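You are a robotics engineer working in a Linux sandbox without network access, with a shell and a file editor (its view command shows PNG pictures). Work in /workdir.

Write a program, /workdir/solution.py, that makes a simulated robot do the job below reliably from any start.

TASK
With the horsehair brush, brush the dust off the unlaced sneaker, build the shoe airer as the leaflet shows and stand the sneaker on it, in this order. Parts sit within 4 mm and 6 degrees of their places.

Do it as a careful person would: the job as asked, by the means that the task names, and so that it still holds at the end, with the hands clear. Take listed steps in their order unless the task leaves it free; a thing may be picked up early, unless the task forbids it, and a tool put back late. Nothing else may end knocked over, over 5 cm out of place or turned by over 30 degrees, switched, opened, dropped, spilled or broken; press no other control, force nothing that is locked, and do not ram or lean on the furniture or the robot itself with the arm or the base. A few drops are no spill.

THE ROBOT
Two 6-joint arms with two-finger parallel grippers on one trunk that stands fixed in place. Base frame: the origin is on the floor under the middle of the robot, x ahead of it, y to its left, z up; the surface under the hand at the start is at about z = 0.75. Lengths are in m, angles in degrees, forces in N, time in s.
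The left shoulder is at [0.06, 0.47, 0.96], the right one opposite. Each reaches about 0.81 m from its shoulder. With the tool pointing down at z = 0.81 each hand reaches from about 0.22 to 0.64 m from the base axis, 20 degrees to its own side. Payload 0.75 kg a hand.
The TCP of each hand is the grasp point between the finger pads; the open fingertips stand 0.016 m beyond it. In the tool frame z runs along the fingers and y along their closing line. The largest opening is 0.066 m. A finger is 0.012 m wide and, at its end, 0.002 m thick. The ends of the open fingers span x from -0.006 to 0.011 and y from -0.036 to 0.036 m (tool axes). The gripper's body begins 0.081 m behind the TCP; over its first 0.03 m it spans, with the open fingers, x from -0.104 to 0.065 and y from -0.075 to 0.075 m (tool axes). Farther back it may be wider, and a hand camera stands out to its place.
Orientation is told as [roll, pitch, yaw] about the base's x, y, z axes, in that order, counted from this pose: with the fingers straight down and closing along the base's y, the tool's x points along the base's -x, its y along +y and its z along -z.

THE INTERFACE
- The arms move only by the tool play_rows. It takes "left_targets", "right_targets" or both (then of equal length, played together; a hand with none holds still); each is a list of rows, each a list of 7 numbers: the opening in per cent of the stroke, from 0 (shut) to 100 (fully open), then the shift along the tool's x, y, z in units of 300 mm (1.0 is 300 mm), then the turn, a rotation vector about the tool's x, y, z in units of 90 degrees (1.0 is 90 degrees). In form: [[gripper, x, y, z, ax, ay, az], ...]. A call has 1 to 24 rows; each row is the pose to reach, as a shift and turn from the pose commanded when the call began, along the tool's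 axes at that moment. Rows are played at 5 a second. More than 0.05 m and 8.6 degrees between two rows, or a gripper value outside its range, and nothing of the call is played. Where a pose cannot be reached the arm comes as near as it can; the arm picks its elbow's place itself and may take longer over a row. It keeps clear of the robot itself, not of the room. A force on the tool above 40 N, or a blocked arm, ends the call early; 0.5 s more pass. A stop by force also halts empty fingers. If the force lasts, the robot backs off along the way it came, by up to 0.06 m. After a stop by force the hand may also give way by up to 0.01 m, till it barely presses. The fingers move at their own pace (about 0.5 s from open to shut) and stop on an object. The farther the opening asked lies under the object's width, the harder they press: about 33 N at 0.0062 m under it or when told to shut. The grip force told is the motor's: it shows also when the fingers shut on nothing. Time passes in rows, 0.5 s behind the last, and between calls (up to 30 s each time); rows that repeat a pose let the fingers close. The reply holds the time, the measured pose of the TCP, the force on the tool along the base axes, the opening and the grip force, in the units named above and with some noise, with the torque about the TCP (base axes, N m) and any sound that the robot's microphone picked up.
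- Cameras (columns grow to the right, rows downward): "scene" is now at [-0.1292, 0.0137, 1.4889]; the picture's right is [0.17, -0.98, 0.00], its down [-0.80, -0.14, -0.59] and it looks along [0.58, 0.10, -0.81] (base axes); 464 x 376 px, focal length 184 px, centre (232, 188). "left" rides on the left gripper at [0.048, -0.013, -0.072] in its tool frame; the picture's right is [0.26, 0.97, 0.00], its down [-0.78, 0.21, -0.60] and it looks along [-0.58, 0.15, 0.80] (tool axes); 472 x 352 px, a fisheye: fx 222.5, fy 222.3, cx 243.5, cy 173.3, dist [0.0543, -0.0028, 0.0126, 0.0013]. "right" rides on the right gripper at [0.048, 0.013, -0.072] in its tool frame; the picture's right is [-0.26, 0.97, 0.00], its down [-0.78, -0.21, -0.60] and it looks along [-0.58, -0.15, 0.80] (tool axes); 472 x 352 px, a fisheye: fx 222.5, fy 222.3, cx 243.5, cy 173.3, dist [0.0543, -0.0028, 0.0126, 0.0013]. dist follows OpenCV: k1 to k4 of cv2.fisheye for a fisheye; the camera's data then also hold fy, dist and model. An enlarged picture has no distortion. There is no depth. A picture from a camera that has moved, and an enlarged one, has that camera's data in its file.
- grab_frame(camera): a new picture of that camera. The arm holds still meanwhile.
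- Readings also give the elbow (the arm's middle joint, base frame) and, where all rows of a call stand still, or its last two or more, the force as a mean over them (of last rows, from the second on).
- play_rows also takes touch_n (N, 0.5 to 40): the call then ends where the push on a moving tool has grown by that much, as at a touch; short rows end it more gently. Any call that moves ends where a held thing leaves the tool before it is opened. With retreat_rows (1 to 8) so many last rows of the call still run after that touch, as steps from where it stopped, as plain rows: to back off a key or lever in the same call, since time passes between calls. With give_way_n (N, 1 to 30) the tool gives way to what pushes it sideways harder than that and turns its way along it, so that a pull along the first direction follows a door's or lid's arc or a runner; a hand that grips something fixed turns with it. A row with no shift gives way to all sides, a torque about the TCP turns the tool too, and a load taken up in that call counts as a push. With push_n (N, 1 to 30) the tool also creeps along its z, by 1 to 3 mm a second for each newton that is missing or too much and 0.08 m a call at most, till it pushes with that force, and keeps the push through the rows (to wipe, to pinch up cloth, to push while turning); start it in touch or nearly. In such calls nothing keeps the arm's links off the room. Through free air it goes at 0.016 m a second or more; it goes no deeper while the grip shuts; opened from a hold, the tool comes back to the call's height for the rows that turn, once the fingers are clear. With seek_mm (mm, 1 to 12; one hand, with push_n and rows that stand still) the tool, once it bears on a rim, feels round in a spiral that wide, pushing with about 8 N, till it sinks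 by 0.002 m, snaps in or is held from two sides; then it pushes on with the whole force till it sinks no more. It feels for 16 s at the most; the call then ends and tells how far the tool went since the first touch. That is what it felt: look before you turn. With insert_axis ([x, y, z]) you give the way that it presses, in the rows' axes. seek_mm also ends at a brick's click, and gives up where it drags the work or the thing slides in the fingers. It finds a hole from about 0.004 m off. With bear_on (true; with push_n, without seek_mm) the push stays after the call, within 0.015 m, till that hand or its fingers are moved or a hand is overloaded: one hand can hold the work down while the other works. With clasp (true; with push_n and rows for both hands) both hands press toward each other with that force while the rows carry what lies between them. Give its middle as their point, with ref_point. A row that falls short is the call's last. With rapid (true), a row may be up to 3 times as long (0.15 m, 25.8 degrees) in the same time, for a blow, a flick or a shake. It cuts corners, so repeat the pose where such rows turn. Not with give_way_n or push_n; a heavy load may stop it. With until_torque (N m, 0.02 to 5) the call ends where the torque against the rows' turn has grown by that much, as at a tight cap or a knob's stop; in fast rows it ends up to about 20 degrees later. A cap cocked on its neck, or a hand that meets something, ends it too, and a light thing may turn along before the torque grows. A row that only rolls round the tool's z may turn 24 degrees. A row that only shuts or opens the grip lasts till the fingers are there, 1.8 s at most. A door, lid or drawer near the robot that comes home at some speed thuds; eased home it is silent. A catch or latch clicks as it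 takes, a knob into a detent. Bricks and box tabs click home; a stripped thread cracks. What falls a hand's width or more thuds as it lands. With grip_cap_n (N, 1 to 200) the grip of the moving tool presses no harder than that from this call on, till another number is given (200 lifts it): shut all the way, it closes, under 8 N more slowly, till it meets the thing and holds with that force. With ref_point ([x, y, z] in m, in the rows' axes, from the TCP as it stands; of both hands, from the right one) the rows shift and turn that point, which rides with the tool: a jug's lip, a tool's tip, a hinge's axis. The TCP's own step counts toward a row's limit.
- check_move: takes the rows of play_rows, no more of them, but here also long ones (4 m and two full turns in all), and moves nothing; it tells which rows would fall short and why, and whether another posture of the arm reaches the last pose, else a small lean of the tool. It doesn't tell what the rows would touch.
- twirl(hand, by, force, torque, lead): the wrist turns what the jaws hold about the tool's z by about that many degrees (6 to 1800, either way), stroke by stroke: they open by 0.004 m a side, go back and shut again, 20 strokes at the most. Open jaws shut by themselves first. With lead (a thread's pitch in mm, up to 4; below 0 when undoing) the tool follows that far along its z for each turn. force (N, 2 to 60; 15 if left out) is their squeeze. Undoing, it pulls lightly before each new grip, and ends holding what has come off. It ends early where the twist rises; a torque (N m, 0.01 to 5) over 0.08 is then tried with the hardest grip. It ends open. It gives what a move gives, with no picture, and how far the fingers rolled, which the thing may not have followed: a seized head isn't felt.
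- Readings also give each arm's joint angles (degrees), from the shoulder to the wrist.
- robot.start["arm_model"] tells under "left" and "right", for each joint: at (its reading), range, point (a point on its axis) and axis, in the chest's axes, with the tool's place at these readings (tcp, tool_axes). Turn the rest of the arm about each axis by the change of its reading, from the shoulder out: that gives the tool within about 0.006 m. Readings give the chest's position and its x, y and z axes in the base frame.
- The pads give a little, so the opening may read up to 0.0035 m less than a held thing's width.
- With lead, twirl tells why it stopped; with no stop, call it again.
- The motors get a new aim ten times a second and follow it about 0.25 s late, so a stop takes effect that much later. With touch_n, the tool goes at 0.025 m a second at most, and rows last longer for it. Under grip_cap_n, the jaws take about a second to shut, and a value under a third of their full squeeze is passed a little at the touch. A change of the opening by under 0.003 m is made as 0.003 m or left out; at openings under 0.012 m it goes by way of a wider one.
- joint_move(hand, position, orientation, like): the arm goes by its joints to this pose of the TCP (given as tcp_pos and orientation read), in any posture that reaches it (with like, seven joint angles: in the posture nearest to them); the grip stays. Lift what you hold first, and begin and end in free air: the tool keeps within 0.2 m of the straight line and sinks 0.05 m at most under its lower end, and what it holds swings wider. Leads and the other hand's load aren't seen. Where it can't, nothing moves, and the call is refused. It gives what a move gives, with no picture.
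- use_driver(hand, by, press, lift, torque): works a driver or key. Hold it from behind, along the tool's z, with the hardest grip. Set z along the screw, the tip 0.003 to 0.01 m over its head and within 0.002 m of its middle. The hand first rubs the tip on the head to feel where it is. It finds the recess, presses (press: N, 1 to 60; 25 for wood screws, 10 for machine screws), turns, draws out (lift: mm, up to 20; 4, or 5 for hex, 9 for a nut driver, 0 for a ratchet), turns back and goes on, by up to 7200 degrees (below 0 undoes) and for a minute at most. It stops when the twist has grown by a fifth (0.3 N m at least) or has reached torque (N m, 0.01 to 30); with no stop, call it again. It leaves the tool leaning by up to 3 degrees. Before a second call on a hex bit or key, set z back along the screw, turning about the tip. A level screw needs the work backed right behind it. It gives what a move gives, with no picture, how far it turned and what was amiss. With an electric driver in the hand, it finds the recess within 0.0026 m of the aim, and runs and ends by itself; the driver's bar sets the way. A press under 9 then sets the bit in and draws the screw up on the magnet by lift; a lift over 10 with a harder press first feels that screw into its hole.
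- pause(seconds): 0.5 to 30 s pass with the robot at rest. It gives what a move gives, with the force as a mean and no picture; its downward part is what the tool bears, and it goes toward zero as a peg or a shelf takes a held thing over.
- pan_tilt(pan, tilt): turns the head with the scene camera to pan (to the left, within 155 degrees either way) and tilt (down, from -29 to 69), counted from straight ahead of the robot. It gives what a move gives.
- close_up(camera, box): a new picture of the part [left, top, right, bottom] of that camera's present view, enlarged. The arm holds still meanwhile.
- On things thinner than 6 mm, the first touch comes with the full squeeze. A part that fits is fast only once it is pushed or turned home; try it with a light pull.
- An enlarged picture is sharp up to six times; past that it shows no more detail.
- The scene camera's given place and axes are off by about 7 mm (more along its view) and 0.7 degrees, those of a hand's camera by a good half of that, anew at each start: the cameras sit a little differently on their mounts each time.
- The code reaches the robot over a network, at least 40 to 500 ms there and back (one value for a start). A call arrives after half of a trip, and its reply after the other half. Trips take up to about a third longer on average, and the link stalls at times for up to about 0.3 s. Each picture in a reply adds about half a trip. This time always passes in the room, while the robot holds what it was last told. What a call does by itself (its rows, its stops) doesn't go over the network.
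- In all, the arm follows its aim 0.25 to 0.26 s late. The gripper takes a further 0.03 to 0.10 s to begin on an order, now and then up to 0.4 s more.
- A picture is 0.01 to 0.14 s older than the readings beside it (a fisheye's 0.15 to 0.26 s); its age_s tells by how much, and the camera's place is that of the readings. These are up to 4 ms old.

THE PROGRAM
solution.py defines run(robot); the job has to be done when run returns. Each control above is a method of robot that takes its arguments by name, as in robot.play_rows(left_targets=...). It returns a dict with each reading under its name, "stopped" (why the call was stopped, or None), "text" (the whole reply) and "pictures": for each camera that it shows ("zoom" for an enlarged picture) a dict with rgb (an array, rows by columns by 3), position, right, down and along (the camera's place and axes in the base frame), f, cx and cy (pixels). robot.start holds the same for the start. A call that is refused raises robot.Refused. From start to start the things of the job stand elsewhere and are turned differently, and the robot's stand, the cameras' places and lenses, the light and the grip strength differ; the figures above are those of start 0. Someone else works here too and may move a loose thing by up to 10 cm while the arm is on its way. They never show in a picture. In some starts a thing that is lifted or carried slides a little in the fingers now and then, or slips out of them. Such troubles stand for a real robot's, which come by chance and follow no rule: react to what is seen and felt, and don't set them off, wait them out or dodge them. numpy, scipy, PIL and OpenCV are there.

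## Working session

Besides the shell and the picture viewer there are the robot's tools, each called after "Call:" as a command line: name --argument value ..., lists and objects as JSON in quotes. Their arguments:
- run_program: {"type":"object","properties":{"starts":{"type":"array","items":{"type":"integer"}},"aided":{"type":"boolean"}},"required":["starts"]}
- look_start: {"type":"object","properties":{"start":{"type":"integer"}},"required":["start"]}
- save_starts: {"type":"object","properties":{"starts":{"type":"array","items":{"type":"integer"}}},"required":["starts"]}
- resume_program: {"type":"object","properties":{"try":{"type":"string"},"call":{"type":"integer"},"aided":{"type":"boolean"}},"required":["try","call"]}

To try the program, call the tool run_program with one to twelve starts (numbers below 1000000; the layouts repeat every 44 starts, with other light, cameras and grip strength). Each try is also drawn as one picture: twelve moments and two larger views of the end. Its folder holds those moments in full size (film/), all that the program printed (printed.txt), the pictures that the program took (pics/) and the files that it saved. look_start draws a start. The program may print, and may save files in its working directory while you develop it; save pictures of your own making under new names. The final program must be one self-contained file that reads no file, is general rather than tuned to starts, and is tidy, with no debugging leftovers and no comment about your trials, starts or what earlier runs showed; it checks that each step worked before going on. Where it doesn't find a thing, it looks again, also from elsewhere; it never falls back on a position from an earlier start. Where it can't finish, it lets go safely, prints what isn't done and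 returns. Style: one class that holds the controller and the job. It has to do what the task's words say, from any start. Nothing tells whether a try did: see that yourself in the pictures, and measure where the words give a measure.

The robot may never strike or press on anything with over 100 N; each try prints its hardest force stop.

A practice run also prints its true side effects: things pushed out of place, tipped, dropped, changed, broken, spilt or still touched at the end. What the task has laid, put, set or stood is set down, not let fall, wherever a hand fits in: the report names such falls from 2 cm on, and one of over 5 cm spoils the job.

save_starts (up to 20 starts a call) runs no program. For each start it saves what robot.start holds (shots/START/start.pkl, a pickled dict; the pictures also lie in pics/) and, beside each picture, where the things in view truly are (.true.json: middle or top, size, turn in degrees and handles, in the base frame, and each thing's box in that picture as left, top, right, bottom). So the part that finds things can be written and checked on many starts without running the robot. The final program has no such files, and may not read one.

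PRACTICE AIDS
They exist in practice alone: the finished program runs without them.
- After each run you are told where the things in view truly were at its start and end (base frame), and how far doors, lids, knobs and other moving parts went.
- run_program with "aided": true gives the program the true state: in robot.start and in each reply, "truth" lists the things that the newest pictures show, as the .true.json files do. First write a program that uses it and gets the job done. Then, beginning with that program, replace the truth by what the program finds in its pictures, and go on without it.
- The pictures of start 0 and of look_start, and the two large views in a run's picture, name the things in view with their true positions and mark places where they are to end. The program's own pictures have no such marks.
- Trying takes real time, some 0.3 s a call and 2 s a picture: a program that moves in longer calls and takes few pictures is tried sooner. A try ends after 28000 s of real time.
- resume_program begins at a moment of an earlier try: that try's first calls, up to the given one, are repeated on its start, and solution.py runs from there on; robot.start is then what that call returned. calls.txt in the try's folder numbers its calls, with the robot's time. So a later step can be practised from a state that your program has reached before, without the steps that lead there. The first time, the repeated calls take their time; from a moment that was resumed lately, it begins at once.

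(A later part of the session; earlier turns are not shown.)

```bash
cd /workdir; cat src/a_head.py src/b_shapes.py src/c_parts.py
```

```text
"""Brush the dust off the unlaced sneaker, build the shoe airer, stand the sneaker on it.

The arms' readings are some millimetres and degrees off, so every grasp and every placing is
measured: shape models of the things are fitted to the edges in the scene camera's and the hand
cameras' pictures. The joints have friction, so the hands are brought to a pose by a servo on the
joint readings. Lengths are in metres, poses are 4 x 4 matrices.
"""
import bisect
import contextlib
import itertools
import math
import operator
from types import SimpleNamespace as Record

import cv2
import numpy as np
from scipy import ndimage

MM = 0.001
DEG = math.pi / 180
COST = operator.attrgetter('cost')


# ---------------------------------------------------------------- poses and frames

def turn(vector):
    """Rotation matrix of a rotation vector."""
    return cv2.Rodrigues(np.asarray(vector, float))[0]


def turn_of(matrix):
    """Rotation vector of a rotation matrix or a pose."""
    axis = (matrix[[2, 0, 1], [1, 2, 0]] - matrix[[1, 2, 0], [2, 0, 1]]) / 2
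    sine, cosine = math.hypot(*axis), (matrix[:3, :3].trace() - 1) / 2
    if sine < 1e-3 and cosine < 0:
        return cv2.Rodrigues(matrix[:3, :3])[0].ravel()
    return axis * math.atan2(sine, cosine) / max(sine, 1e-12)


def pose(place=(0, 0, 0), axes=None):
    result = np.eye(4)
    result[:3, 3] = place
    if axes is not None:
        result[:3, :3] = axes
    return result


def shift(x=0.0, y=0.0, z=0.0):
    return pose((x, y, z))


def spin(x=0.0, y=0.0, z=0.0):
    """A turn about x, then y, then z, in degrees."""
    return pose(axes=turn((0, 0, z * DEG)) @ turn((0, y * DEG, 0)) @ turn((x * DEG, 0, 0)))


def inverse(a):
    return pose(-a[:3, :3].T @ a[:3, 3], a[:3, :3].T)


def apply(a, points):
    return np.asarray(points, float) @ a[:3, :3].T + a[:3, 3]


def gap(a, b):
    """Shift and turn, along the common axes, that lead from pose a to pose b."""
    return np.r_[b[:3, 3] - a[:3, 3], turn_of(b[:3, :3] @ a[:3, :3].T)]


def moved(a, step):
    return pose(a[:3, 3] + step[:3], turn(step[3:]) @ a[:3, :3])


def nearest_axes(rows):
    """The rotation matrix nearest to three axes."""
    left, _, right = np.linalg.svd(np.array(rows, float).T)
    return left @ right


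def yaw_of(a):
    return math.atan2(a[1, 0], a[0, 0]) / DEG


def norm(vectors):
    return np.linalg.norm(vectors, axis=-1)


def unit(vectors):
    return vectors / (norm(vectors)[..., None] + 1e-12)


def angle_about(axis, a, b):
    """The turn about an axis that takes one direction toward another."""
    return math.atan2(np.linalg.det([axis, a, b]), a @ b - (axis @ a) * (axis @ b))


def frame(at=None, parent=None, shape=None, shades=False, **more):
    """A node in the tree of frames: a thing, a tool or a camera. It equals only itself.
    shades tells that what hangs on it may lie in deep shadow."""
    return Record(key=object(), at=np.eye(4) if at is None else at, parent=parent, shape=shape,
                  shades=shades, **more)


def make_thing(name, *shapes, **more):
    """A loose thing: a frame with its first shape, on which its other shapes hang."""
    thing = frame(None, None, shapes[0], name=name, home=None, **more)
    thing.corners = np.vstack([shape.corners for shape in shapes])
    thing.parts = [thing] + [frame(None, thing, shape) for shape in shapes[1:]]
    return thing


def world(node):
    return node.at if node.parent is None else world(node.parent) @ node.at


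def hangs_on(node, other):
    return node is not None and (node is other or hangs_on(node.parent, other))


def attach(node, parent):
    """Hang a frame on another parent and leave it where it is."""
    at = world(node)
    node.parent, node.at = parent, at if parent is None else inverse(world(parent)) @ at


def spread(shifts, turns):
    """Doubt about a pose along its own axes, from millimetres and degrees."""
    return np.diag(np.r_[np.broadcast_to(shifts, 3) * MM, np.broadcast_to(turns, 3) * DEG])


# ---------------------------------------------------------------- shapes

BEECH, PINE, SLATE, WALNUT = (220, 176, 118), (180, 152, 108), (75, 71, 62), (88, 60, 40)


def block(x, y, z):
    """The 8 corners of a box, from its ranges in millimetres."""
    return np.array(list(itertools.product(x, y, z)), float) * MM


def wedge(low, high):
    """The 8 corners of a block between two level rectangles, each (x range, y range, z) in mm."""
    return np.array([(end[0][i], end[1][j], end[2]) for i in (0, 1) for j in (0, 1)
                     for end in (low, high)], float) * MM


def loft(low, high):
    """Blocks between two rings, each a list of stations (x, right y, left y, z) in mm."""
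    rings = np.array([low, high], float) * MM
    return [np.array([ring[k + i, [0, 1 + j, 3]] for i in (0, 1) for j in (0, 1) for ring in rings])
            for k in range(len(low) - 1)]


def reach_into(planes, points):
    """How far points lie outside the nearest block (negative: inside)."""
    return (np.einsum('mfk,nk->nmf', planes[..., :3], points) - planes[..., 3]).max(2).min(1)


def make_shape(blocks, colour=None, pitch=8 * MM, glossy=False, swell=0, rough=0):
    """A union of convex blocks: their faces, and points along its edges. swell is the share by
    which it may look larger or smaller along its axes, rough how far its true edges may stray."""
    corners = np.array(blocks)
    cube = corners.reshape(-1, 2, 2, 2, 3)
    planes = []
    for axis, end in itertools.product((1, 2, 3), (0, 1)):
        face = cube.take(end, axis)
        normal = unit(np.cross(face[:, 1, 1] - face[:, 0, 0], face[:, 1, 0] - face[:, 0, 1]))
        middle = face.mean((1, 2))
        normal *= np.sign(((middle - corners.mean(1)) * normal).sum(1))[:, None]
        planes.append(np.c_[normal, (normal * middle).sum(1)])
    planes, points, tangents = np.stack(planes, 1), [], []
    for axis in (1, 2, 3):
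        for a, b in zip(cube.take(0, axis).reshape(-1, 3), cube.take(1, axis).reshape(-1, 3)):
            count = round(norm(b - a) / pitch)
            points += [a + (b - a) * (k + 0.5) / count for k in range(count)]
            tangents += [unit(b - a)] * count
    points, tangents = np.array(points), np.array(tangents)
    across = unit(np.cross(tangents, (0.31, 0.52, 0.83)))
    filled = sum(reach_into(planes, points + 0.1 * MM * (
        math.cos(a) * across + math.sin(a) * np.cross(tangents, across))) < 0
        for a in np.arange(12) * math.pi / 6)
    keep = np.flatnonzero(filled % 6)
    keep = keep[np.sort(np.unique(np.round(points[keep] / MM, 1), axis=0, return_index=True)[1])]
    corners = corners.reshape(-1, 3)
    return Record(planes=planes, points=points[keep], tangents=tangents[keep], pitch=pitch,
                  corners=corners, bounds=np.stack([corners.min(0), corners.max(0)]),
                  colour=colour, glossy=glossy, swell=swell, rough=rough)


def distance(a, b, enough):
    """How far two things are apart (negative: they overlap), but no more than is enough."""
    between = inverse(world(a)) @ world(b)
    for one, other, at in ((a, b, between), (b, a, inverse(between))):
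        low, high = one.shape.bounds + np.array([[-1], [1]]) * max(enough, 0)
        corners = apply(at, other.shape.corners)
        if (corners.max(0) < low).any() or (corners.min(0) > high).any():
            break
        points = apply(at, other.shape.points)
        near = points[((points > low) & (points < high)).all(1)]
        if len(near):
            enough = min(enough, reach_into(one.shape.planes, near).min())
    return enough


def bounds_of(things):
    """The lowest and the highest corner of each thing's box along the base's axes."""
    corners = [apply(world(thing), thing.shape.corners) for thing in things]
    return np.array([points.min(0) for points in corners]), np.array([points.max(0) for points in corners])


def misplaced(thing, goal):
    """How far a thing's corners are from where they should be, along each of the goal's axes."""
    corners = thing.shape.corners
    return np.abs(apply(inverse(goal) @ world(thing), corners) - corners).max(0)


def foot_blocks():
    blocks = [block((-75, 75), (-135, 135), (0, 4))]
    for x, s in itertools.product((-58, 58), (-1, 1)):
        blocks += [block((x + s * 4.7, x + s * 8.5), (-130, 130), (4, 18)),
                   block((x - 4.7, x + 4.7), (s * 125.9, s * 130), (4, 18))]
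    return blocks + [block((-49.5, 49.5), (s * 129.3, s * 132.7), (4, 12.4)) for s in (-1, 1)]


def side_blocks():
    """A side stands along y with its low end at +y: seven teeth with six notches between them."""
    cuts = [124.8] + [y + s * 8.25 for y, _ in NOTCHES for s in (1, -1)] + [-124.8]
    blocks = []
    for k, (high, low) in enumerate(zip(cuts, cuts[1:])):
        corners = block((-4, 4), (low, high), (0, NOTCHES[k // 2][1] if k % 2 else 1))
        if k % 2 == 0:
            corners[1::2, 2] = 60.5 * MM - 0.138 * corners[1::2, 1]
        blocks.append(corners)
    return blocks


def sneaker_shapes():
    """Sole, upper, collar with tongue, eyelets and the dark inside; the toe points along x."""
    tread, welt, waist, top = SNEAKER_RINGS
    collar = loft([(-127, 0, 10, 92), (-120, 0, 23, 88), (-108, 18, 33, 80), (-87, 28, 39, 75),
                   (-55, 33, 40, 80), (-32, 36, 39, 93), (-18, 37, 40, 99)],
                  [(-127, 0, 11, 103), (-113, 0, 23, 105), (-106, 17, 32, 93), (-85, 25, 39, 81),
                   (-58, 30, 43, 88), (-37, 31, 44, 105), (-19, 33, 42, 109)])
    tongue = loft([(-26, -29, 33, 98), (-20, -30, 30, 105)], [(-42, -25, 25, 124), (-40, -23, 24, 123)])
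    eyelets = [block((x - 3.2, x + 3.2), (s * y - 2.6, s * y + 2.6), (z - 2, z + 2.5)) for s in (1, -1)
               for x, y, z in ((51, 22, 67), (35, 29, 72), (18, 34, 78), (3, 38, 86), (-13, 41, 96))]
    inside = loft(*(top[1:6] * (1, 0.8, 0.8, 1) + (0, 0, 0, z) for z in (-3, 2)))
    return [make_shape(blocks, colour, 2.5 * MM, swell=0.01) for blocks, colour in (
        (loft(tread, welt), (230, 215, 192)),
        (loft(welt, waist) + loft(waist, top), (195, 184, 158)),
        (collar + [b * (1, -1, 1) for b in collar] + tongue, (93, 97, 100)),
        (eyelets, (40, 40, 42)), (inside, (32, 35, 38)))]


# Level cuts through the sneaker from its tread to its collar, as stations from heel to toe.
SNEAKER_RINGS = np.array([
    [(-134, -10, 11, 6), (-127, -24, 25, 4), (-110, -36, 37, 1), (-86, -39, 40, 1),
     (-55, -40, 38, 1), (-20, -43, 38, 2), (15, -49, 47, 1), (50, -53, 54, 1),
     (80, -48, 52, 3), (107, -32, 41, 7), (122, -14, 28, 12), (131, -2, 13, 15)],
    [(-132, -8, 8, 30), (-125, -23, 23, 31), (-110, -34, 35, 31), (-86, -37, 38, 30),
     (-55, -37, 36, 30), (-20, -40, 36, 27), (15, -47, 44, 22), (50, -50, 51, 19),
     (80, -45, 49, 21), (106, -31, 42, 25), (122, -15, 28, 28), (130, 0, 13, 29)],
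    [(-133, -9, 9, 60), (-126, -23, 22, 60), (-110, -35, 33, 60), (-86, -40, 37, 58),
     (-55, -44, 39, 54), (-20, -48, 42, 55), (15, -49, 46, 51), (50, -49, 49, 46),
     (80, -42, 47, 44), (105, -28, 36, 41), (118, -11, 24, 39), (126, 0, 14, 37)],
    [(-132, -7, 7, 87), (-124, -18, 18, 90), (-108, -28, 29, 82), (-86, -34, 34, 74),
     (-55, -39, 38, 80), (-20, -40, 39, 99), (15, -35, 33, 81), (50, -22, 21, 69),
     (78, -17, 19, 62), (101, -11, 16, 58), (114, -3, 12, 50), (123, 2, 8, 44)]])
NOTCHES = [(110 - 44 * k, 34.3 + 6.07 * k) for k in range(6)]  # y and floor height on a side, mm
SLOT_X, SLOT_FLOOR = 58 * MM, 4 * MM
TABLE_TOP, BOARD_TOP = 0.75, 0.756

FOOT = make_shape(foot_blocks(), SLATE, 3 * MM)
SIDE = make_shape(side_blocks(), BEECH, 2 * MM)
# The bars are 15 mm wide; in some lights their rounded edges show a little inside of that.
SLAT = make_shape([block((-71.8, 71.8), (-7.3, 7.3), (0, 14.85))], BEECH, 2 * MM, swell=(0, 0.04, 0))
HEEL_STOP = make_shape([block((-71.8, 71.8), (-7.3, 7.3), (0, 41.85))], WALNUT, 2 * MM,
                       glossy=True, swell=(0, 0.04, 0))
BOARD = make_shape([block((-117.5, 117.5), (-405, 405), (-6, 0))], PINE, 5 * MM)
CLEATS = make_shape([block((x + s * 5.2, x + s * 12.4), (y - 11.7, y + 11.7), (0, 12))
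                     for x in (-50, 50) for y in (205, 345) for s in (-1, 1)], BEECH, 2 * MM)
BRUSH = [make_shape([block((-53.2, 53.2), (-19.5, 19.5), (23.5, 41.6))], (190, 123, 52), 3 * MM,
                    glossy=True, swell=0.01, rough=MM),
         make_shape([block((-51.5, 51.5), (-17.5, 17.5), (0, 23.5))], (48, 30, 18), 3 * MM,
                    swell=0.02, rough=MM)]
SNEAKER = sneaker_shapes()
# Room that the hands keep out of, seen from the board: the leaflet and the other shoe care things.
KEEP_OUT = make_shape([wedge(((-100, 100), (-840, -413), -6), ((80, 100), (-840, -413), 262)),
                       block((155, 400), (-358, -202), (-6, 145)),
                       block((132, 160), (-330, -226), (-6, 105)),
                       block((135, 600), (-900, -530), (-6, 250)),
                       block((480, 700), (-530, 500), (-6, 250))], pitch=15 * MM)
PLATFORM = make_shape([block((-300, 177), (-600, 600), (770, 835))], pitch=10 * MM)
SHOULDERS = make_shape([block((0, 120), (y - 60, y + 60), (835, 1000)) for y in (-470, 470)], pitch=15 * MM)
TABLE = make_shape([block((-200, 1200), (-1000, 1000), (700, 750))], (148, 99, 74), 0.2)

FINGERS = [make_shape([wedge(((-0.9, 9.4), (0.3 * s, 1.4 * s), 17.9), ((-18, 19), (4.8 * s, 23.9 * s), -32)),
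                       wedge(((-18, 19), (4.8 * s, 23.9 * s), -32), ((-26.4, 22), (7.3 * s, 20 * s), -55))],
                      (45, 45, 45), 1.5 * MM) for s in (1, -1)]
KNUCKLES = [make_shape([wedge(((-8, 22), (5 * s, 24 * s), -33), ((-20, 30), (6 * s, 27 * s), -48)),
                        block((-20, 30), (6 * s, 27 * s), (-82, -48))]) for s in (1, -1)]
PALM = make_shape([block((-30, 30), (-75, 75), (-112, -74)),
                   block((-104, -30), (-25, 25), (-135, -83)),
                   block((-32, 32), (-32, 32), (-225, -112))])
CAMERA_POD = make_shape([block((30, 65), (-24, 24), (-92, -66))])
FOREARM = make_shape([block((-20, 130), (-40, 40), (-35, 35)),
                      block((130, 330), (-25, 25), (-25, 25))], pitch=20 * MM)
```

```bash
cd /workdir; cat src/d_fit.py src/e_arm.py
```

```text
# ---------------------------------------------------------------- pictures and model fitting

HUES = np.float32([[0.5, 3, 1.5], [0.5, -3, 1.5], [0.5, 0, -3]])  # weighs hue over brightness


def make_view(picture, camera, own=()):
    """A picture with its lens, its camera's frame, its gradients and things only it shows."""
    rgb = np.asarray(picture['rgb'], np.float32)
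    soft = cv2.GaussianBlur(rgb, (0, 0), 0.7)
    return Record(camera=camera, own=list(own), rgb=rgb, f=picture['f'], dist=picture.get('dist'),
                  focal=np.array([picture['f'], picture.get('fy', picture['f'])]),
                  centre=np.array([picture['cx'], picture['cy']]) - 0.5,
                  slopes=[cv2.Sobel(soft, -1, k, 1 - k, ksize=3, scale=1 / 8) for k in (1, 0)],
                  level=cv2.GaussianBlur(rgb.mean(2), (0, 0), 2) + 25)


def camera_pose(picture):
    return pose(picture['position'], nearest_axes([picture[k] for k in ('right', 'down', 'along')]))


def project(view, points):
    """Pixels of points in the base frame, and whether the picture covers them."""
    local = apply(inverse(world(view.camera)), points)
    radius = norm(local[..., :2]) + 1e-12
    angle = np.arctan2(radius, local[..., 2])
    if view.dist is None:
        out = np.tan(np.minimum(angle, 1.3))
    else:
        out = angle * np.polyval([*view.dist[::-1], 1], np.minimum(angle, 1.3) ** 2)
    pixels = local[..., :2] * (out / radius)[..., None] * view.focal + view.centre
    size = np.array(view.rgb.shape[1::-1])
    return pixels, (angle < 1.08) & ((pixels > 2) & (pixels < size - 3)).all(-1)


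def sample(image, pixels):
    return cv2.remap(image, pixels.astype(np.float32), None, cv2.INTER_LINEAR,
                     borderMode=cv2.BORDER_REPLICATE)


def cast(origin, rays, things):
    """Distance, index of the thing and face normal where each ray first meets a thing."""
    depth, index = np.full(len(rays), np.inf), np.full(len(rays), -1)
    normals = np.zeros((len(rays), 3))
    for k, thing in enumerate(things):
        at, planes = world(thing), thing.shape.planes
        start, ways = apply(inverse(at), origin), rays @ at[:3, :3]
        ends = (thing.shape.bounds - start)[:, None] / (ways + 1e-12)
        near = np.flatnonzero(ends.min(0).max(1) < np.minimum(ends.max(0).min(1), depth))
        rate = (ways[near] @ planes[..., :3].reshape(-1, 3).T).reshape(len(near), len(planes), 6)
        rate[rate == 0] = 1e-12
        length = (planes[..., 3] - planes[..., :3] @ start) / rate
        entry = np.where(rate < 0, length, -np.inf)
        first = entry.max(2)
        leave = np.where(rate > 0, length, np.inf).min(2)
        first[(first > leave) | (first < 0)] = np.inf
        rows, best = np.arange(len(near)), first.argmin(1)
        face = planes[best, entry[rows, best].argmax(1), :3]
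        hit = first[rows, best] < depth[near]
        depth[near[hit]], index[near[hit]] = first[rows, best][hit], k
        normals[near[hit]] = face[hit] @ at[:3, :3].T
    return depth, index, normals


def in_line(eye, a, b):
    """Whether much of one thing is seen from an eye where another one is."""
    core = apply(world(a), 0.7 * a.shape.points + 0.3 * a.corners.mean(0))[::3]
    return (cast(eye, unit(core - eye), b.parts)[1] >= 0).mean() > 0.35


def tones(things, index, normals):
    """The colours to expect where rays have met things; not a number where that isn't known."""
    colours = np.array([thing.shape.colour or (np.nan,) * 3 for thing in things] + [(np.nan,) * 3])
    return colours[index] * (0.7 + 0.3 * normals[..., 2:])


def visible_edges(view, things, wanted):
    """The edge points of the wanted things that a view shows, with the contrast to expect."""
    eye, things = world(view.camera)[:3, 3], things + view.own
    ranks = np.array([wanted.index(thing) if thing in wanted else -1 for thing in things] + [-1])
    found = [np.zeros((0, 10))]
    for thing, rank in zip(things, ranks):
        if rank >= 0:
            at, shape = world(thing), thing.shape
            points, tangents = apply(at, shape.points), shape.tangents @ at[:3, :3].T
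            spacing = shape.pitch * view.f * norm(np.cross(unit(points - eye), tangents))
            share = np.minimum(1, spacing / norm(points - eye) / 5)
            keep = project(view, points)[1] & (np.arange(len(points)) * 0.618034 % 1 < share)
            swell = (shape.points * shape.swell) @ at[:3, :3].T
            found.append(np.c_[points, tangents, swell, np.full(len(points), rank)][keep])
    points, tangents, swell, owner = np.split(np.vstack(found), [3, 6, 9], axis=1)
    owner = owner[:, 0].astype(int)
    away = norm(points - eye)
    aside = unit(np.cross(points - eye, tangents)) * (away / view.f)[:, None]
    depth, index, normals = (a.reshape(2, len(points), *a.shape[1:]) for a in cast(
        eye, unit(np.vstack([points - 1.3 * aside, points + 1.3 * aside]) - eye), things))
    tone = tones(things, index, normals)
    flat = (index[0] == index[1]) & ((normals[0] * normals[1]).sum(1) > 0.9)
    side, rows = (ranks[index[1]] == owner).astype(int), np.arange(len(points))
    keep = (depth.min(0) > away * (1 - 6 / view.f) - MM) & (ranks[index[side, rows]] == owner) & ~flat
    contrast = (tone[1] - tone[0]) / (tone.mean((0, 2))[:, None] + 25)
    # A shadow can turn a somewhat brighter ground into a darker one: there only the hue counts.
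    ratio, grey = tone[side, rows].sum(1) / tone[1 - side, rows].sum(1), unit(tone.sum(0))
    shaded = (index[0] != index[1]) & (normals[1 - side, rows, 2] > 0.98) & (abs(ratio - 0.75) < 0.25)
    contrast = np.nan_to_num(contrast - grey * (shaded * (contrast * grey).sum(1))[:, None])
    return Record(points=points[keep], tangents=tangents[keep], aside=aside[keep],
                  owner=owner[keep], contrast=contrast[keep], side=side[keep],
                  tone=tone[side, rows][keep], swell=swell[keep])


def edge_peaks(view, pixels, normals, contrast, vague, span):
    """Offsets and strengths of the four best colour steps across each model edge. Where gloss or
    shadow leave the colour vague, the step may also go the other way."""
    offsets = np.arange(-span, span + 1.0)
    line = pixels[:, None] + offsets[:, None] * normals[:, None]
    along = normals[:, None, ::-1] * (1, -1)
    slope = sum(sample(image, line + k * along) * normals[:, axis, None, None]
                for axis, image in enumerate(view.slopes) for k in (-1.5, 0, 1.5)) / 3
    signed = (norm(contrast) > 0.2)[:, None]
    answer = np.where(signed, (slope * unit(contrast)[:, None]).sum(2), norm(slope))
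    answer[vague] = np.maximum(answer, 0.7 * norm(slope))[vague]
    before, here, after = answer[:, :-2], answer[:, 1:-1], answer[:, 2:]
    strength = np.maximum(here, 0) / sample(view.level, line)[:, 1:-1]
    strength *= (here >= before) & (here > after)
    place = offsets[1:-1] + (after - before) / (2 * np.maximum(2 * here - before - after, 1e-6))
    best = np.argsort(-strength * np.exp(-(offsets[1:-1] / span) ** 2), axis=1)[:, :4]
    strength = np.take_along_axis(strength, best, 1)
    expected = np.where(signed, 0.03 + 0.04 * norm(contrast)[:, None], 0.06)
    return (np.take_along_axis(place, best, 1).clip(-span, span),
            strength ** 2 / (strength ** 2 + expected ** 2), signed[:, 0])


def linearise(views, things, wanted, free, doubt):
    """Edge offsets in all views, and how they change with the free frames' parameters and with
    the size of each wanted thing."""
    parts, rough = [], np.array([thing.shape.rough for thing in wanted])
    vague = np.array([thing.shape.glossy or bool(thing.parent and thing.parent.shades) for thing in wanted])
    for view in views:
        edges = visible_edges(view, things, wanted)
        if not len(edges.points):
            continue
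        pixels = project(view, edges.points)[0]
        rate = np.stack([project(view, edges.points + 1e-5 * axis)[0] - pixels
                         for axis in np.eye(3)], 2) / 1e-5
        normals = unit(np.einsum('nik,nk->ni', rate, edges.tangents))[:, ::-1] * (1, -1)
        pull = np.einsum('ni,nik->nk', normals, rate)
        sign = np.sign((pull * edges.aside).sum(1))[:, None]
        normals, pull = normals * sign, pull * sign
        columns = []
        for node, scale in free:
            at = world(node)
            moves = np.array([hangs_on(thing, node) for thing in wanted], float)[edges.owner]
            moves -= hangs_on(view.camera, node)
            lever = np.cross(edges.points - at[:3, 3], pull)
            columns.append(np.c_[pull @ at[:3, :3], lever @ at[:3, :3]] @ scale * moves[:, None])
        columns.append((pull * edges.swell).sum(1)[:, None] * np.eye(len(wanted))[edges.owner])
        slope = np.hstack(columns)
        blur = np.hypot(1, rough[edges.owner] * norm(pull))[:, None]
        span = int(min(max(2.5 * doubt * np.percentile(norm(slope), 98), 3 + 2 * blur.max()), 60))
        places, *more = edge_peaks(view, pixels, normals, edges.contrast, vague[edges.owner], span)
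        parts.append((slope / blur, places / blur, *more, edges.owner))
    return [np.concatenate(column) for column in zip(*parts)]


def fit(views, things, wanted, free, tries=1):
    """Move the free frames, each given as (frame, spread), till the models meet the pictures.

    Several guesses are drawn from the spreads and annealed side by side. The result tells for
    each wanted thing how many clear edge points it should show and how many of them were met, and
    what doubt is left.
    """
    homes = [node.at for node, _ in free]
    cuts = np.cumsum([scale.shape[1] for _, scale in free])
    state = np.zeros(cuts[-1])
    result = Record(met=np.zeros(len(wanted)), count=np.zeros(len(wanted)), support=0)
    for doubt, count in ((1.0, tries), (0.1, 1), (0.0, 1)):
        measured = linearise(views, things, wanted, free, doubt)
        if not measured:
            return result
        slope, places, strengths, signed, owner = measured
        slope = slope[:, slope.any(0) | (np.arange(slope.shape[1]) < cuts[-1])]
        state = np.pad(state[:cuts[-1]], (0, slope.shape[1] - cuts[-1]))
        identity, weight = np.eye(len(state)), np.where(signed, 0.3, 0.15)
        steps = np.random.default_rng(0).normal(size=(count, len(state)))
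        steps[0] = 0
        widest = np.clip(doubt * np.median(norm(slope)) * (0.3 if count > 1 else 0.7), 1.2, 8)
        for width in np.geomspace(widest, 0.8, 10 if doubt else 5):
            errors = places - (steps @ slope.T)[..., None]
            belief = strengths * np.exp(-0.5 * (errors / width) ** 2)
            total = belief.sum(2) + 0.1
            normal = (slope.T * (weight * (1 - 0.1 / total))[:, None]) @ slope / width ** 2
            force = (weight * (belief * errors).sum(2) / total) @ slope / width ** 2
            steps += np.linalg.solve(normal + identity, (force - state - steps)[..., None])[..., 0]
        scores = np.log(total / 0.1) @ weight - 0.5 * norm(state + steps) ** 2
        best = scores.argmax()
        state += steps[best]
        for (node, scale), home, part in zip(free, homes, np.split(state, cuts)):
            node.at = home @ moved(np.eye(4), scale @ part)
    met = (strengths * (np.abs(errors[best]) < 1.3)).max(1) > 0.3
    result.met, result.count = (np.bincount(owner, a, len(wanted)) for a in (met & signed, signed))
    rates = slope[:, :2].T ** 2 * signed
    spare = 2 * rates.max()
    result.support = ((rates @ met + spare) / (rates.sum(1) + spare + 1e-9)).min()
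    left = np.linalg.inv(normal[best] + identity)
    result.doubt = [scale @ left[end - scale.shape[1]:end, end - scale.shape[1]:end] @ scale.T
                    for (_, scale), end in zip(free, cuts)]
    return result


def search(view, things, thing, extent, grain, yaws, count):
    """The likeliest poses of a thing that stands within an extent of where it is put, with scores.

    The picture is mapped onto level planes. There the colours and the steps in colour that the
    model should show at its edges are compared, for each place and each turn.
    """
    home, eye = thing.at, world(view.camera)[:3, 3]
    centre, size = home[:3, 3], np.round(np.array(extent) / grain).astype(int)
    border = round((norm(thing.shape.corners).max() + 0.04) / grain)
    cells = np.stack(np.meshgrid(*(np.arange(-n - border, n + border + 1) for n in size), [0],
                                 indexing='ij'), -1)[:, :, 0] * grain
    soft = cv2.GaussianBlur(view.rgb, (0, 0), 0.5 * grain * view.f / norm(centre - eye))
    levels = np.array([(*centre[:2], TABLE_TOP + z) for z in np.arange(0.011, 0.14, 0.016)])
    planes = [np.log(sample(soft, project(view, level + cells)[0]) + 25) for level in levels]
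    rays = unit(levels[0] + cells[::7, ::7].reshape(-1, 3) - eye)
    expected = np.log(tones(things, *cast(eye, rays, things)[1:]) + 25)
    light = np.nanmedian(planes[0][::7, ::7].reshape(-1, 3) - expected, axis=0)
    scores = np.zeros((len(yaws), *2 * size + 1), np.float32)
    for score, yaw in zip(scores, yaws):
        thing.at = pose(centre, spin(z=yaw)[:3, :3] @ home[:3, :3])
        edges = visible_edges(view, things, thing.parts)
        for k in np.linspace(0, len(edges.side) - 1, 80 if len(edges.side) else 0).astype(int):
            level = np.abs(levels[:, 2] - edges.points[k, 2]).argmin()
            rays = edges.points[k] + np.outer((0, 1), edges.aside[k]) - eye
            spot, beside = (eye - centre + rays * (levels[level] - eye)[2] / rays[:, 2:])[:, :2] / grain
            starts = np.round(spot + border + np.outer((-1.5, 1.5), unit(beside - spot))).astype(int)
            seen = [planes[level][a:a + len(score), b:b + score.shape[1]] for a, b in starts]
            weights = np.float32(edges.contrast[k] / (0.04 + 0.3 * norm(edges.contrast[k]) ** 2))
            wrong = (seen[edges.side[k]] - np.float32(light + np.log(edges.tone[k] + 25))) @ HUES
            score += np.clip((seen[1] - seen[0]) @ weights, -0.5, 1) + np.maximum(1 - norm(wrong), -0.5)
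    thing.at, places = home, []
    for _ in range(count):
        k, row, column = np.unravel_index(scores.argmax(), scores.shape)
        x, y = (np.array([row, column]) - size) * grain
        places.append((scores.max() / 160, pose(centre + (x, y, 0), spin(z=yaws[k])[:3, :3] @ home[:3, :3])))
        near = np.abs(np.sin((np.array(yaws) - yaws[k]) * DEG)) < 0.4
        scores[near, max(row - 8, 0):row + 9, max(column - 8, 0):column + 9] = -np.inf
    return places


# ---------------------------------------------------------------- arms

JOINTS = [0, 1, 3, 4, 5, 6]  # the model's third joint is fixed
DOWN = spin(y=180)
STROKE = 66 * MM
REACH = 0.597  # shoulder to wrist, short of a straight elbow
FRICTION = np.array([0.12, 0.72, 0.36, 0.15, 0.22, 0.12]) * DEG  # how far a joint trails its aim
SAG = np.array([0, 3.2, 1.0, 0, 0, 0]) * DEG  # per metre of lever
# What the readings may be off by: joint offsets, bending per metre of lever, a part that changes
# with the posture, and the place of the base.
ERRORS = np.r_[np.array([1, 1, 1, 2, 2, 2]) * DEG, [1.5 * DEG] * 6,
               [1.2 * MM] * 3, [0.35 * DEG] * 3, [8 * MM] * 3]
PASSING = slice(12, 18)


def reading(reply, name):
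    return pose(reply[name + '_tcp_pos']) @ spin(*reply[name + '_orientation']) @ DOWN


def make_arm(start, name):
    """An arm's joint axes from the robot's own description, its body and its state."""
    model = start['arm_model'][name]
    chest = pose(start['chest position'], np.array(start['chest axes']).T)
    rows = {key: np.array(model[key], float)[JOINTS] for key in ('at', 'range', 'point', 'axis')}
    tool, home = frame(reading(start, name)), rows['at'] * DEG
    mount = inverse(tool.at) @ camera_pose(start['pictures'][name])
    arm = Record(name=name, home=home, limits=rows['range'] * DEG,
                 home_tool=chest @ pose(model['tcp'], nearest_axes(model['tool_axes'])),
                 points=apply(chest, rows['point']), axes=unit(rows['axis'] @ chest[:3, :3].T),
                 tool=tool, mount=mount, camera=frame(mount, tool), pod=frame(None, tool, CAMERA_POD),
                 fingers=[frame(None, tool, shape) for shape in FINGERS], forearm=frame(shape=FOREARM),
                 joints=home, aim=home, trail=np.zeros(6),
                 errors=np.zeros(len(ERRORS)), doubt=np.diag(ERRORS ** 2),
                 opening=STROKE, width=STROKE, held=None, hold=frame(None, tool, shades=True),
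                 grasp=None, origin=None)
    arm.body = arm.fingers + [frame(None, *pair) for pair in zip(arm.fingers, KNUCKLES)]
    arm.body += [frame(None, tool, PALM), arm.forearm]
    return arm


def forward(arm, joints):
    """The tool's pose as the motors tell it, its Jacobian and the places of the joints."""
    axes, place, points, ways = np.eye(3), np.zeros(3), [], []
    for point, axis, angle in zip(arm.points, arm.axes, joints - arm.home):
        points.append(axes @ point + place)
        ways.append(axes @ axis)
        axes = axes @ turn(axis * angle)
        place = points[-1] - axes @ point
    tool, points, ways = pose(place, axes) @ arm.home_tool, np.array(points), np.array(ways)
    return tool, np.vstack([np.cross(ways, tool[:3, 3] - points).T, ways.T]), points


def error_rates(jacobian):
    """How the tool's pose changes with each of the ERRORS."""
    return np.hstack([jacobian, jacobian * jacobian[2], np.eye(6), np.eye(6, 3)])


def true_forward(arm, joints):
    """The same with the errors that the pictures have shown."""
    tool, jacobian, points = forward(arm, joints + arm.errors[:6])
    return moved(tool, error_rates(jacobian)[:, 6:] @ arm.errors[6:]), jacobian, points


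def solve(model, arm, target, joints):
    """Joint angles near the given ones at which a model of the arm meets the target, or None."""
    for _ in range(20):
        tool, jacobian, _ = model(arm, joints)
        error = gap(tool, target)
        if np.abs(error).max() < 2e-5:
            return joints
        step = np.linalg.solve(jacobian.T @ jacobian + 1e-6 * np.eye(6), jacobian.T @ error)
        joints = joints + step * min(1, 0.5 / np.abs(step).max())
    return None


def wrist_of(arm, tool):
    """Where the wrist is, seen from the shoulder."""
    return apply(tool @ inverse(arm.home_tool), arm.points[4]) - arm.points[1]


def stretch(arm, tool):
    """How far the wrist is from the shoulder; the readings' errors shift it a little."""
    return norm(wrist_of(arm, tool) - arm.errors[-3:])


def within_reach(arm, tool):
    """Whether a pose may be planned for; the last millimetres are kept for corrections."""
    return stretch(arm, tool) < REACH + 3 * MM


def leeway(arm, joints):
    return np.minimum(joints - arm.limits[:, 0], arm.limits[:, 1] - joints).min()


def plain_joints(arm, target):
    """The elbow-up posture in which an arm that doesn't bend meets a pose within its reach."""
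    axes, wrist = arm.axes, wrist_of(arm, target) - arm.errors[-3:]
    upper, fore = arm.points[[2, 4]] - arm.points[[1, 2]]
    bend = angle_about(axes[2], upper, fore)
    cosine = (wrist @ wrist - upper @ upper - fore @ fore) / (2 * norm(upper) * norm(fore))
    elbow = math.copysign(math.acos(min(cosine, 1)), bend) - bend
    waist = angle_about(axes[0], upper + fore, wrist)
    first, third = turn(axes[0] * waist), turn(axes[2] * elbow)
    shoulder = angle_about(axes[1], upper + third @ fore, wrist @ first)
    rest = (first @ turn(axes[1] * shoulder) @ third).T @ target[:3, :3] @ arm.home_tool[:3, :3].T
    changes = [waist, shoulder, elbow]
    for axis, pointer in axes[[(3, 5), (4, 5), (5, 4)], :]:
        changes.append(angle_about(axis, pointer, rest @ pointer))
        rest = turn(-axis * changes[-1]) @ rest
    return (arm.home + changes - arm.errors[:6] + math.pi) % math.tau - math.pi


def joints_for(arm, target):
    """The posture for a pose of the tool, or None if it is out of reach."""
    if not 0.15 < stretch(arm, target) < REACH + 7 * MM:
        return None
    joints = plain_joints(arm, target)
    joints = solve(true_forward, arm, target, joints) if leeway(arm, joints) > 0 else None
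    return None if joints is None or leeway(arm, joints) < 3 * DEG or joints[4] < 12 * DEG else joints


def effort(arm, joints):
    """A cost for a posture: far from the present one, near a joint's limit, with a straight wrist
    or a straight elbow."""
    reach = stretch(arm, true_forward(arm, joints)[0])
    return (np.abs(joints - arm.joints).max() / 3 + max(0, 25 - leeway(arm, joints) / DEG) / 5
            + 0.7 / math.sin(joints[4]) + max(0, reach - 0.55) / 0.02)


def drawn_in(arm, target):
    """The pose moved level toward the shoulder, as far as it lies out of reach."""
    wrist = wrist_of(arm, target) - arm.errors[-3:]
    excess = norm(wrist[:2]) - math.sqrt(max(REACH ** 2 - wrist[2] ** 2, 0.05))
    return shift(*-max(excess, 0) * unit(wrist[:2])) @ target


def path_through(arm, joints, corners, pace):
    """Postures, a row apart, along straight lines through poses; None if one is out of reach."""
    path = [joints]
    for corner in corners:
        first, last = path[-1], joints_for(arm, corner)
        if last is None:
            return None
        start = true_forward(arm, first)[0]
        step, swing = gap(start, corner), np.abs(last - first).max()
        count = math.ceil(max(norm(step[:3]) / pace, norm(step[3:]) / 0.12, swing / 0.12, 1))
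        for share in np.arange(1, count) / count:
            target, guess = moved(start, step * share), first + (last - first) * share
            if swing > math.pi / 2:
                target[:3, :3] = true_forward(arm, guess)[0][:3, :3]
            path.append(solve(true_forward, arm, drawn_in(arm, target), guess))
            if path[-1] is None or np.abs(path[-1] - path[-2]).max() > 0.4:
                return None
        path.append(last)
    return path[1:]


def eased(arm, path):
    """A path at half the pace where the elbow is nearly straight: haste reads as a force there."""
    result = []
    for ends in zip([arm.joints] + path, path):
        if max(stretch(arm, true_forward(arm, joints)[0]) for joints in ends) > REACH - 0.012:
            result.append(np.mean(ends, axis=0))
        result.append(ends[1])
    return result


def set_body(arm, joints, width):
    """Put the arm's frames in a posture."""
    arm.tool.at, jacobian, points = true_forward(arm, joints)
    for finger, side in zip(arm.fingers, (1, -1)):
        finger.at = shift(y=side * width / 2)
    back, across = unit(points[2] - points[4]), jacobian[3:, 2]
    arm.forearm.at = pose(points[4], nearest_axes([back, across, np.cross(back, across)]))


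def set_joints(arm, told):
    """Follow a reading of the tool's pose; what was learned about the last posture fades."""
    joints = solve(forward, arm, told, arm.joints)
    keep = np.ones(len(ERRORS))
    keep[PASSING] = math.exp(-norm(joints - arm.joints) / 0.6 - 0.01)
    arm.errors *= keep
    arm.doubt = arm.doubt * np.outer(keep, keep) + np.diag(ERRORS ** 2 * (1 - keep ** 2))
    arm.joints = joints
    set_body(arm, joints, arm.width)


def tool_rates(arm):
    """The error rates along the tool's own axes."""
    tool, jacobian, _ = true_forward(arm, arm.joints)
    return np.kron(np.eye(2), tool[:3, :3].T) @ error_rates(jacobian)


def learn(arm, doubt_left):
    """Kalman update of the arm's errors, after a fit has moved its tool frame."""
    step = gap(np.eye(4), inverse(true_forward(arm, arm.joints)[0]) @ arm.tool.at)
    rates = tool_rates(arm)
    before = rates @ arm.doubt @ rates.T
    gain = arm.doubt @ rates.T @ np.linalg.inv(before)
    arm.errors += gain @ step
    arm.doubt -= gain @ (before - doubt_left) @ gain.T


def lead(arm, joints, trail):
    """How far the motors' aim has to be ahead of the joints, for friction and weight."""
    return FRICTION * trail + SAG * forward(arm, joints)[1][2]
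```

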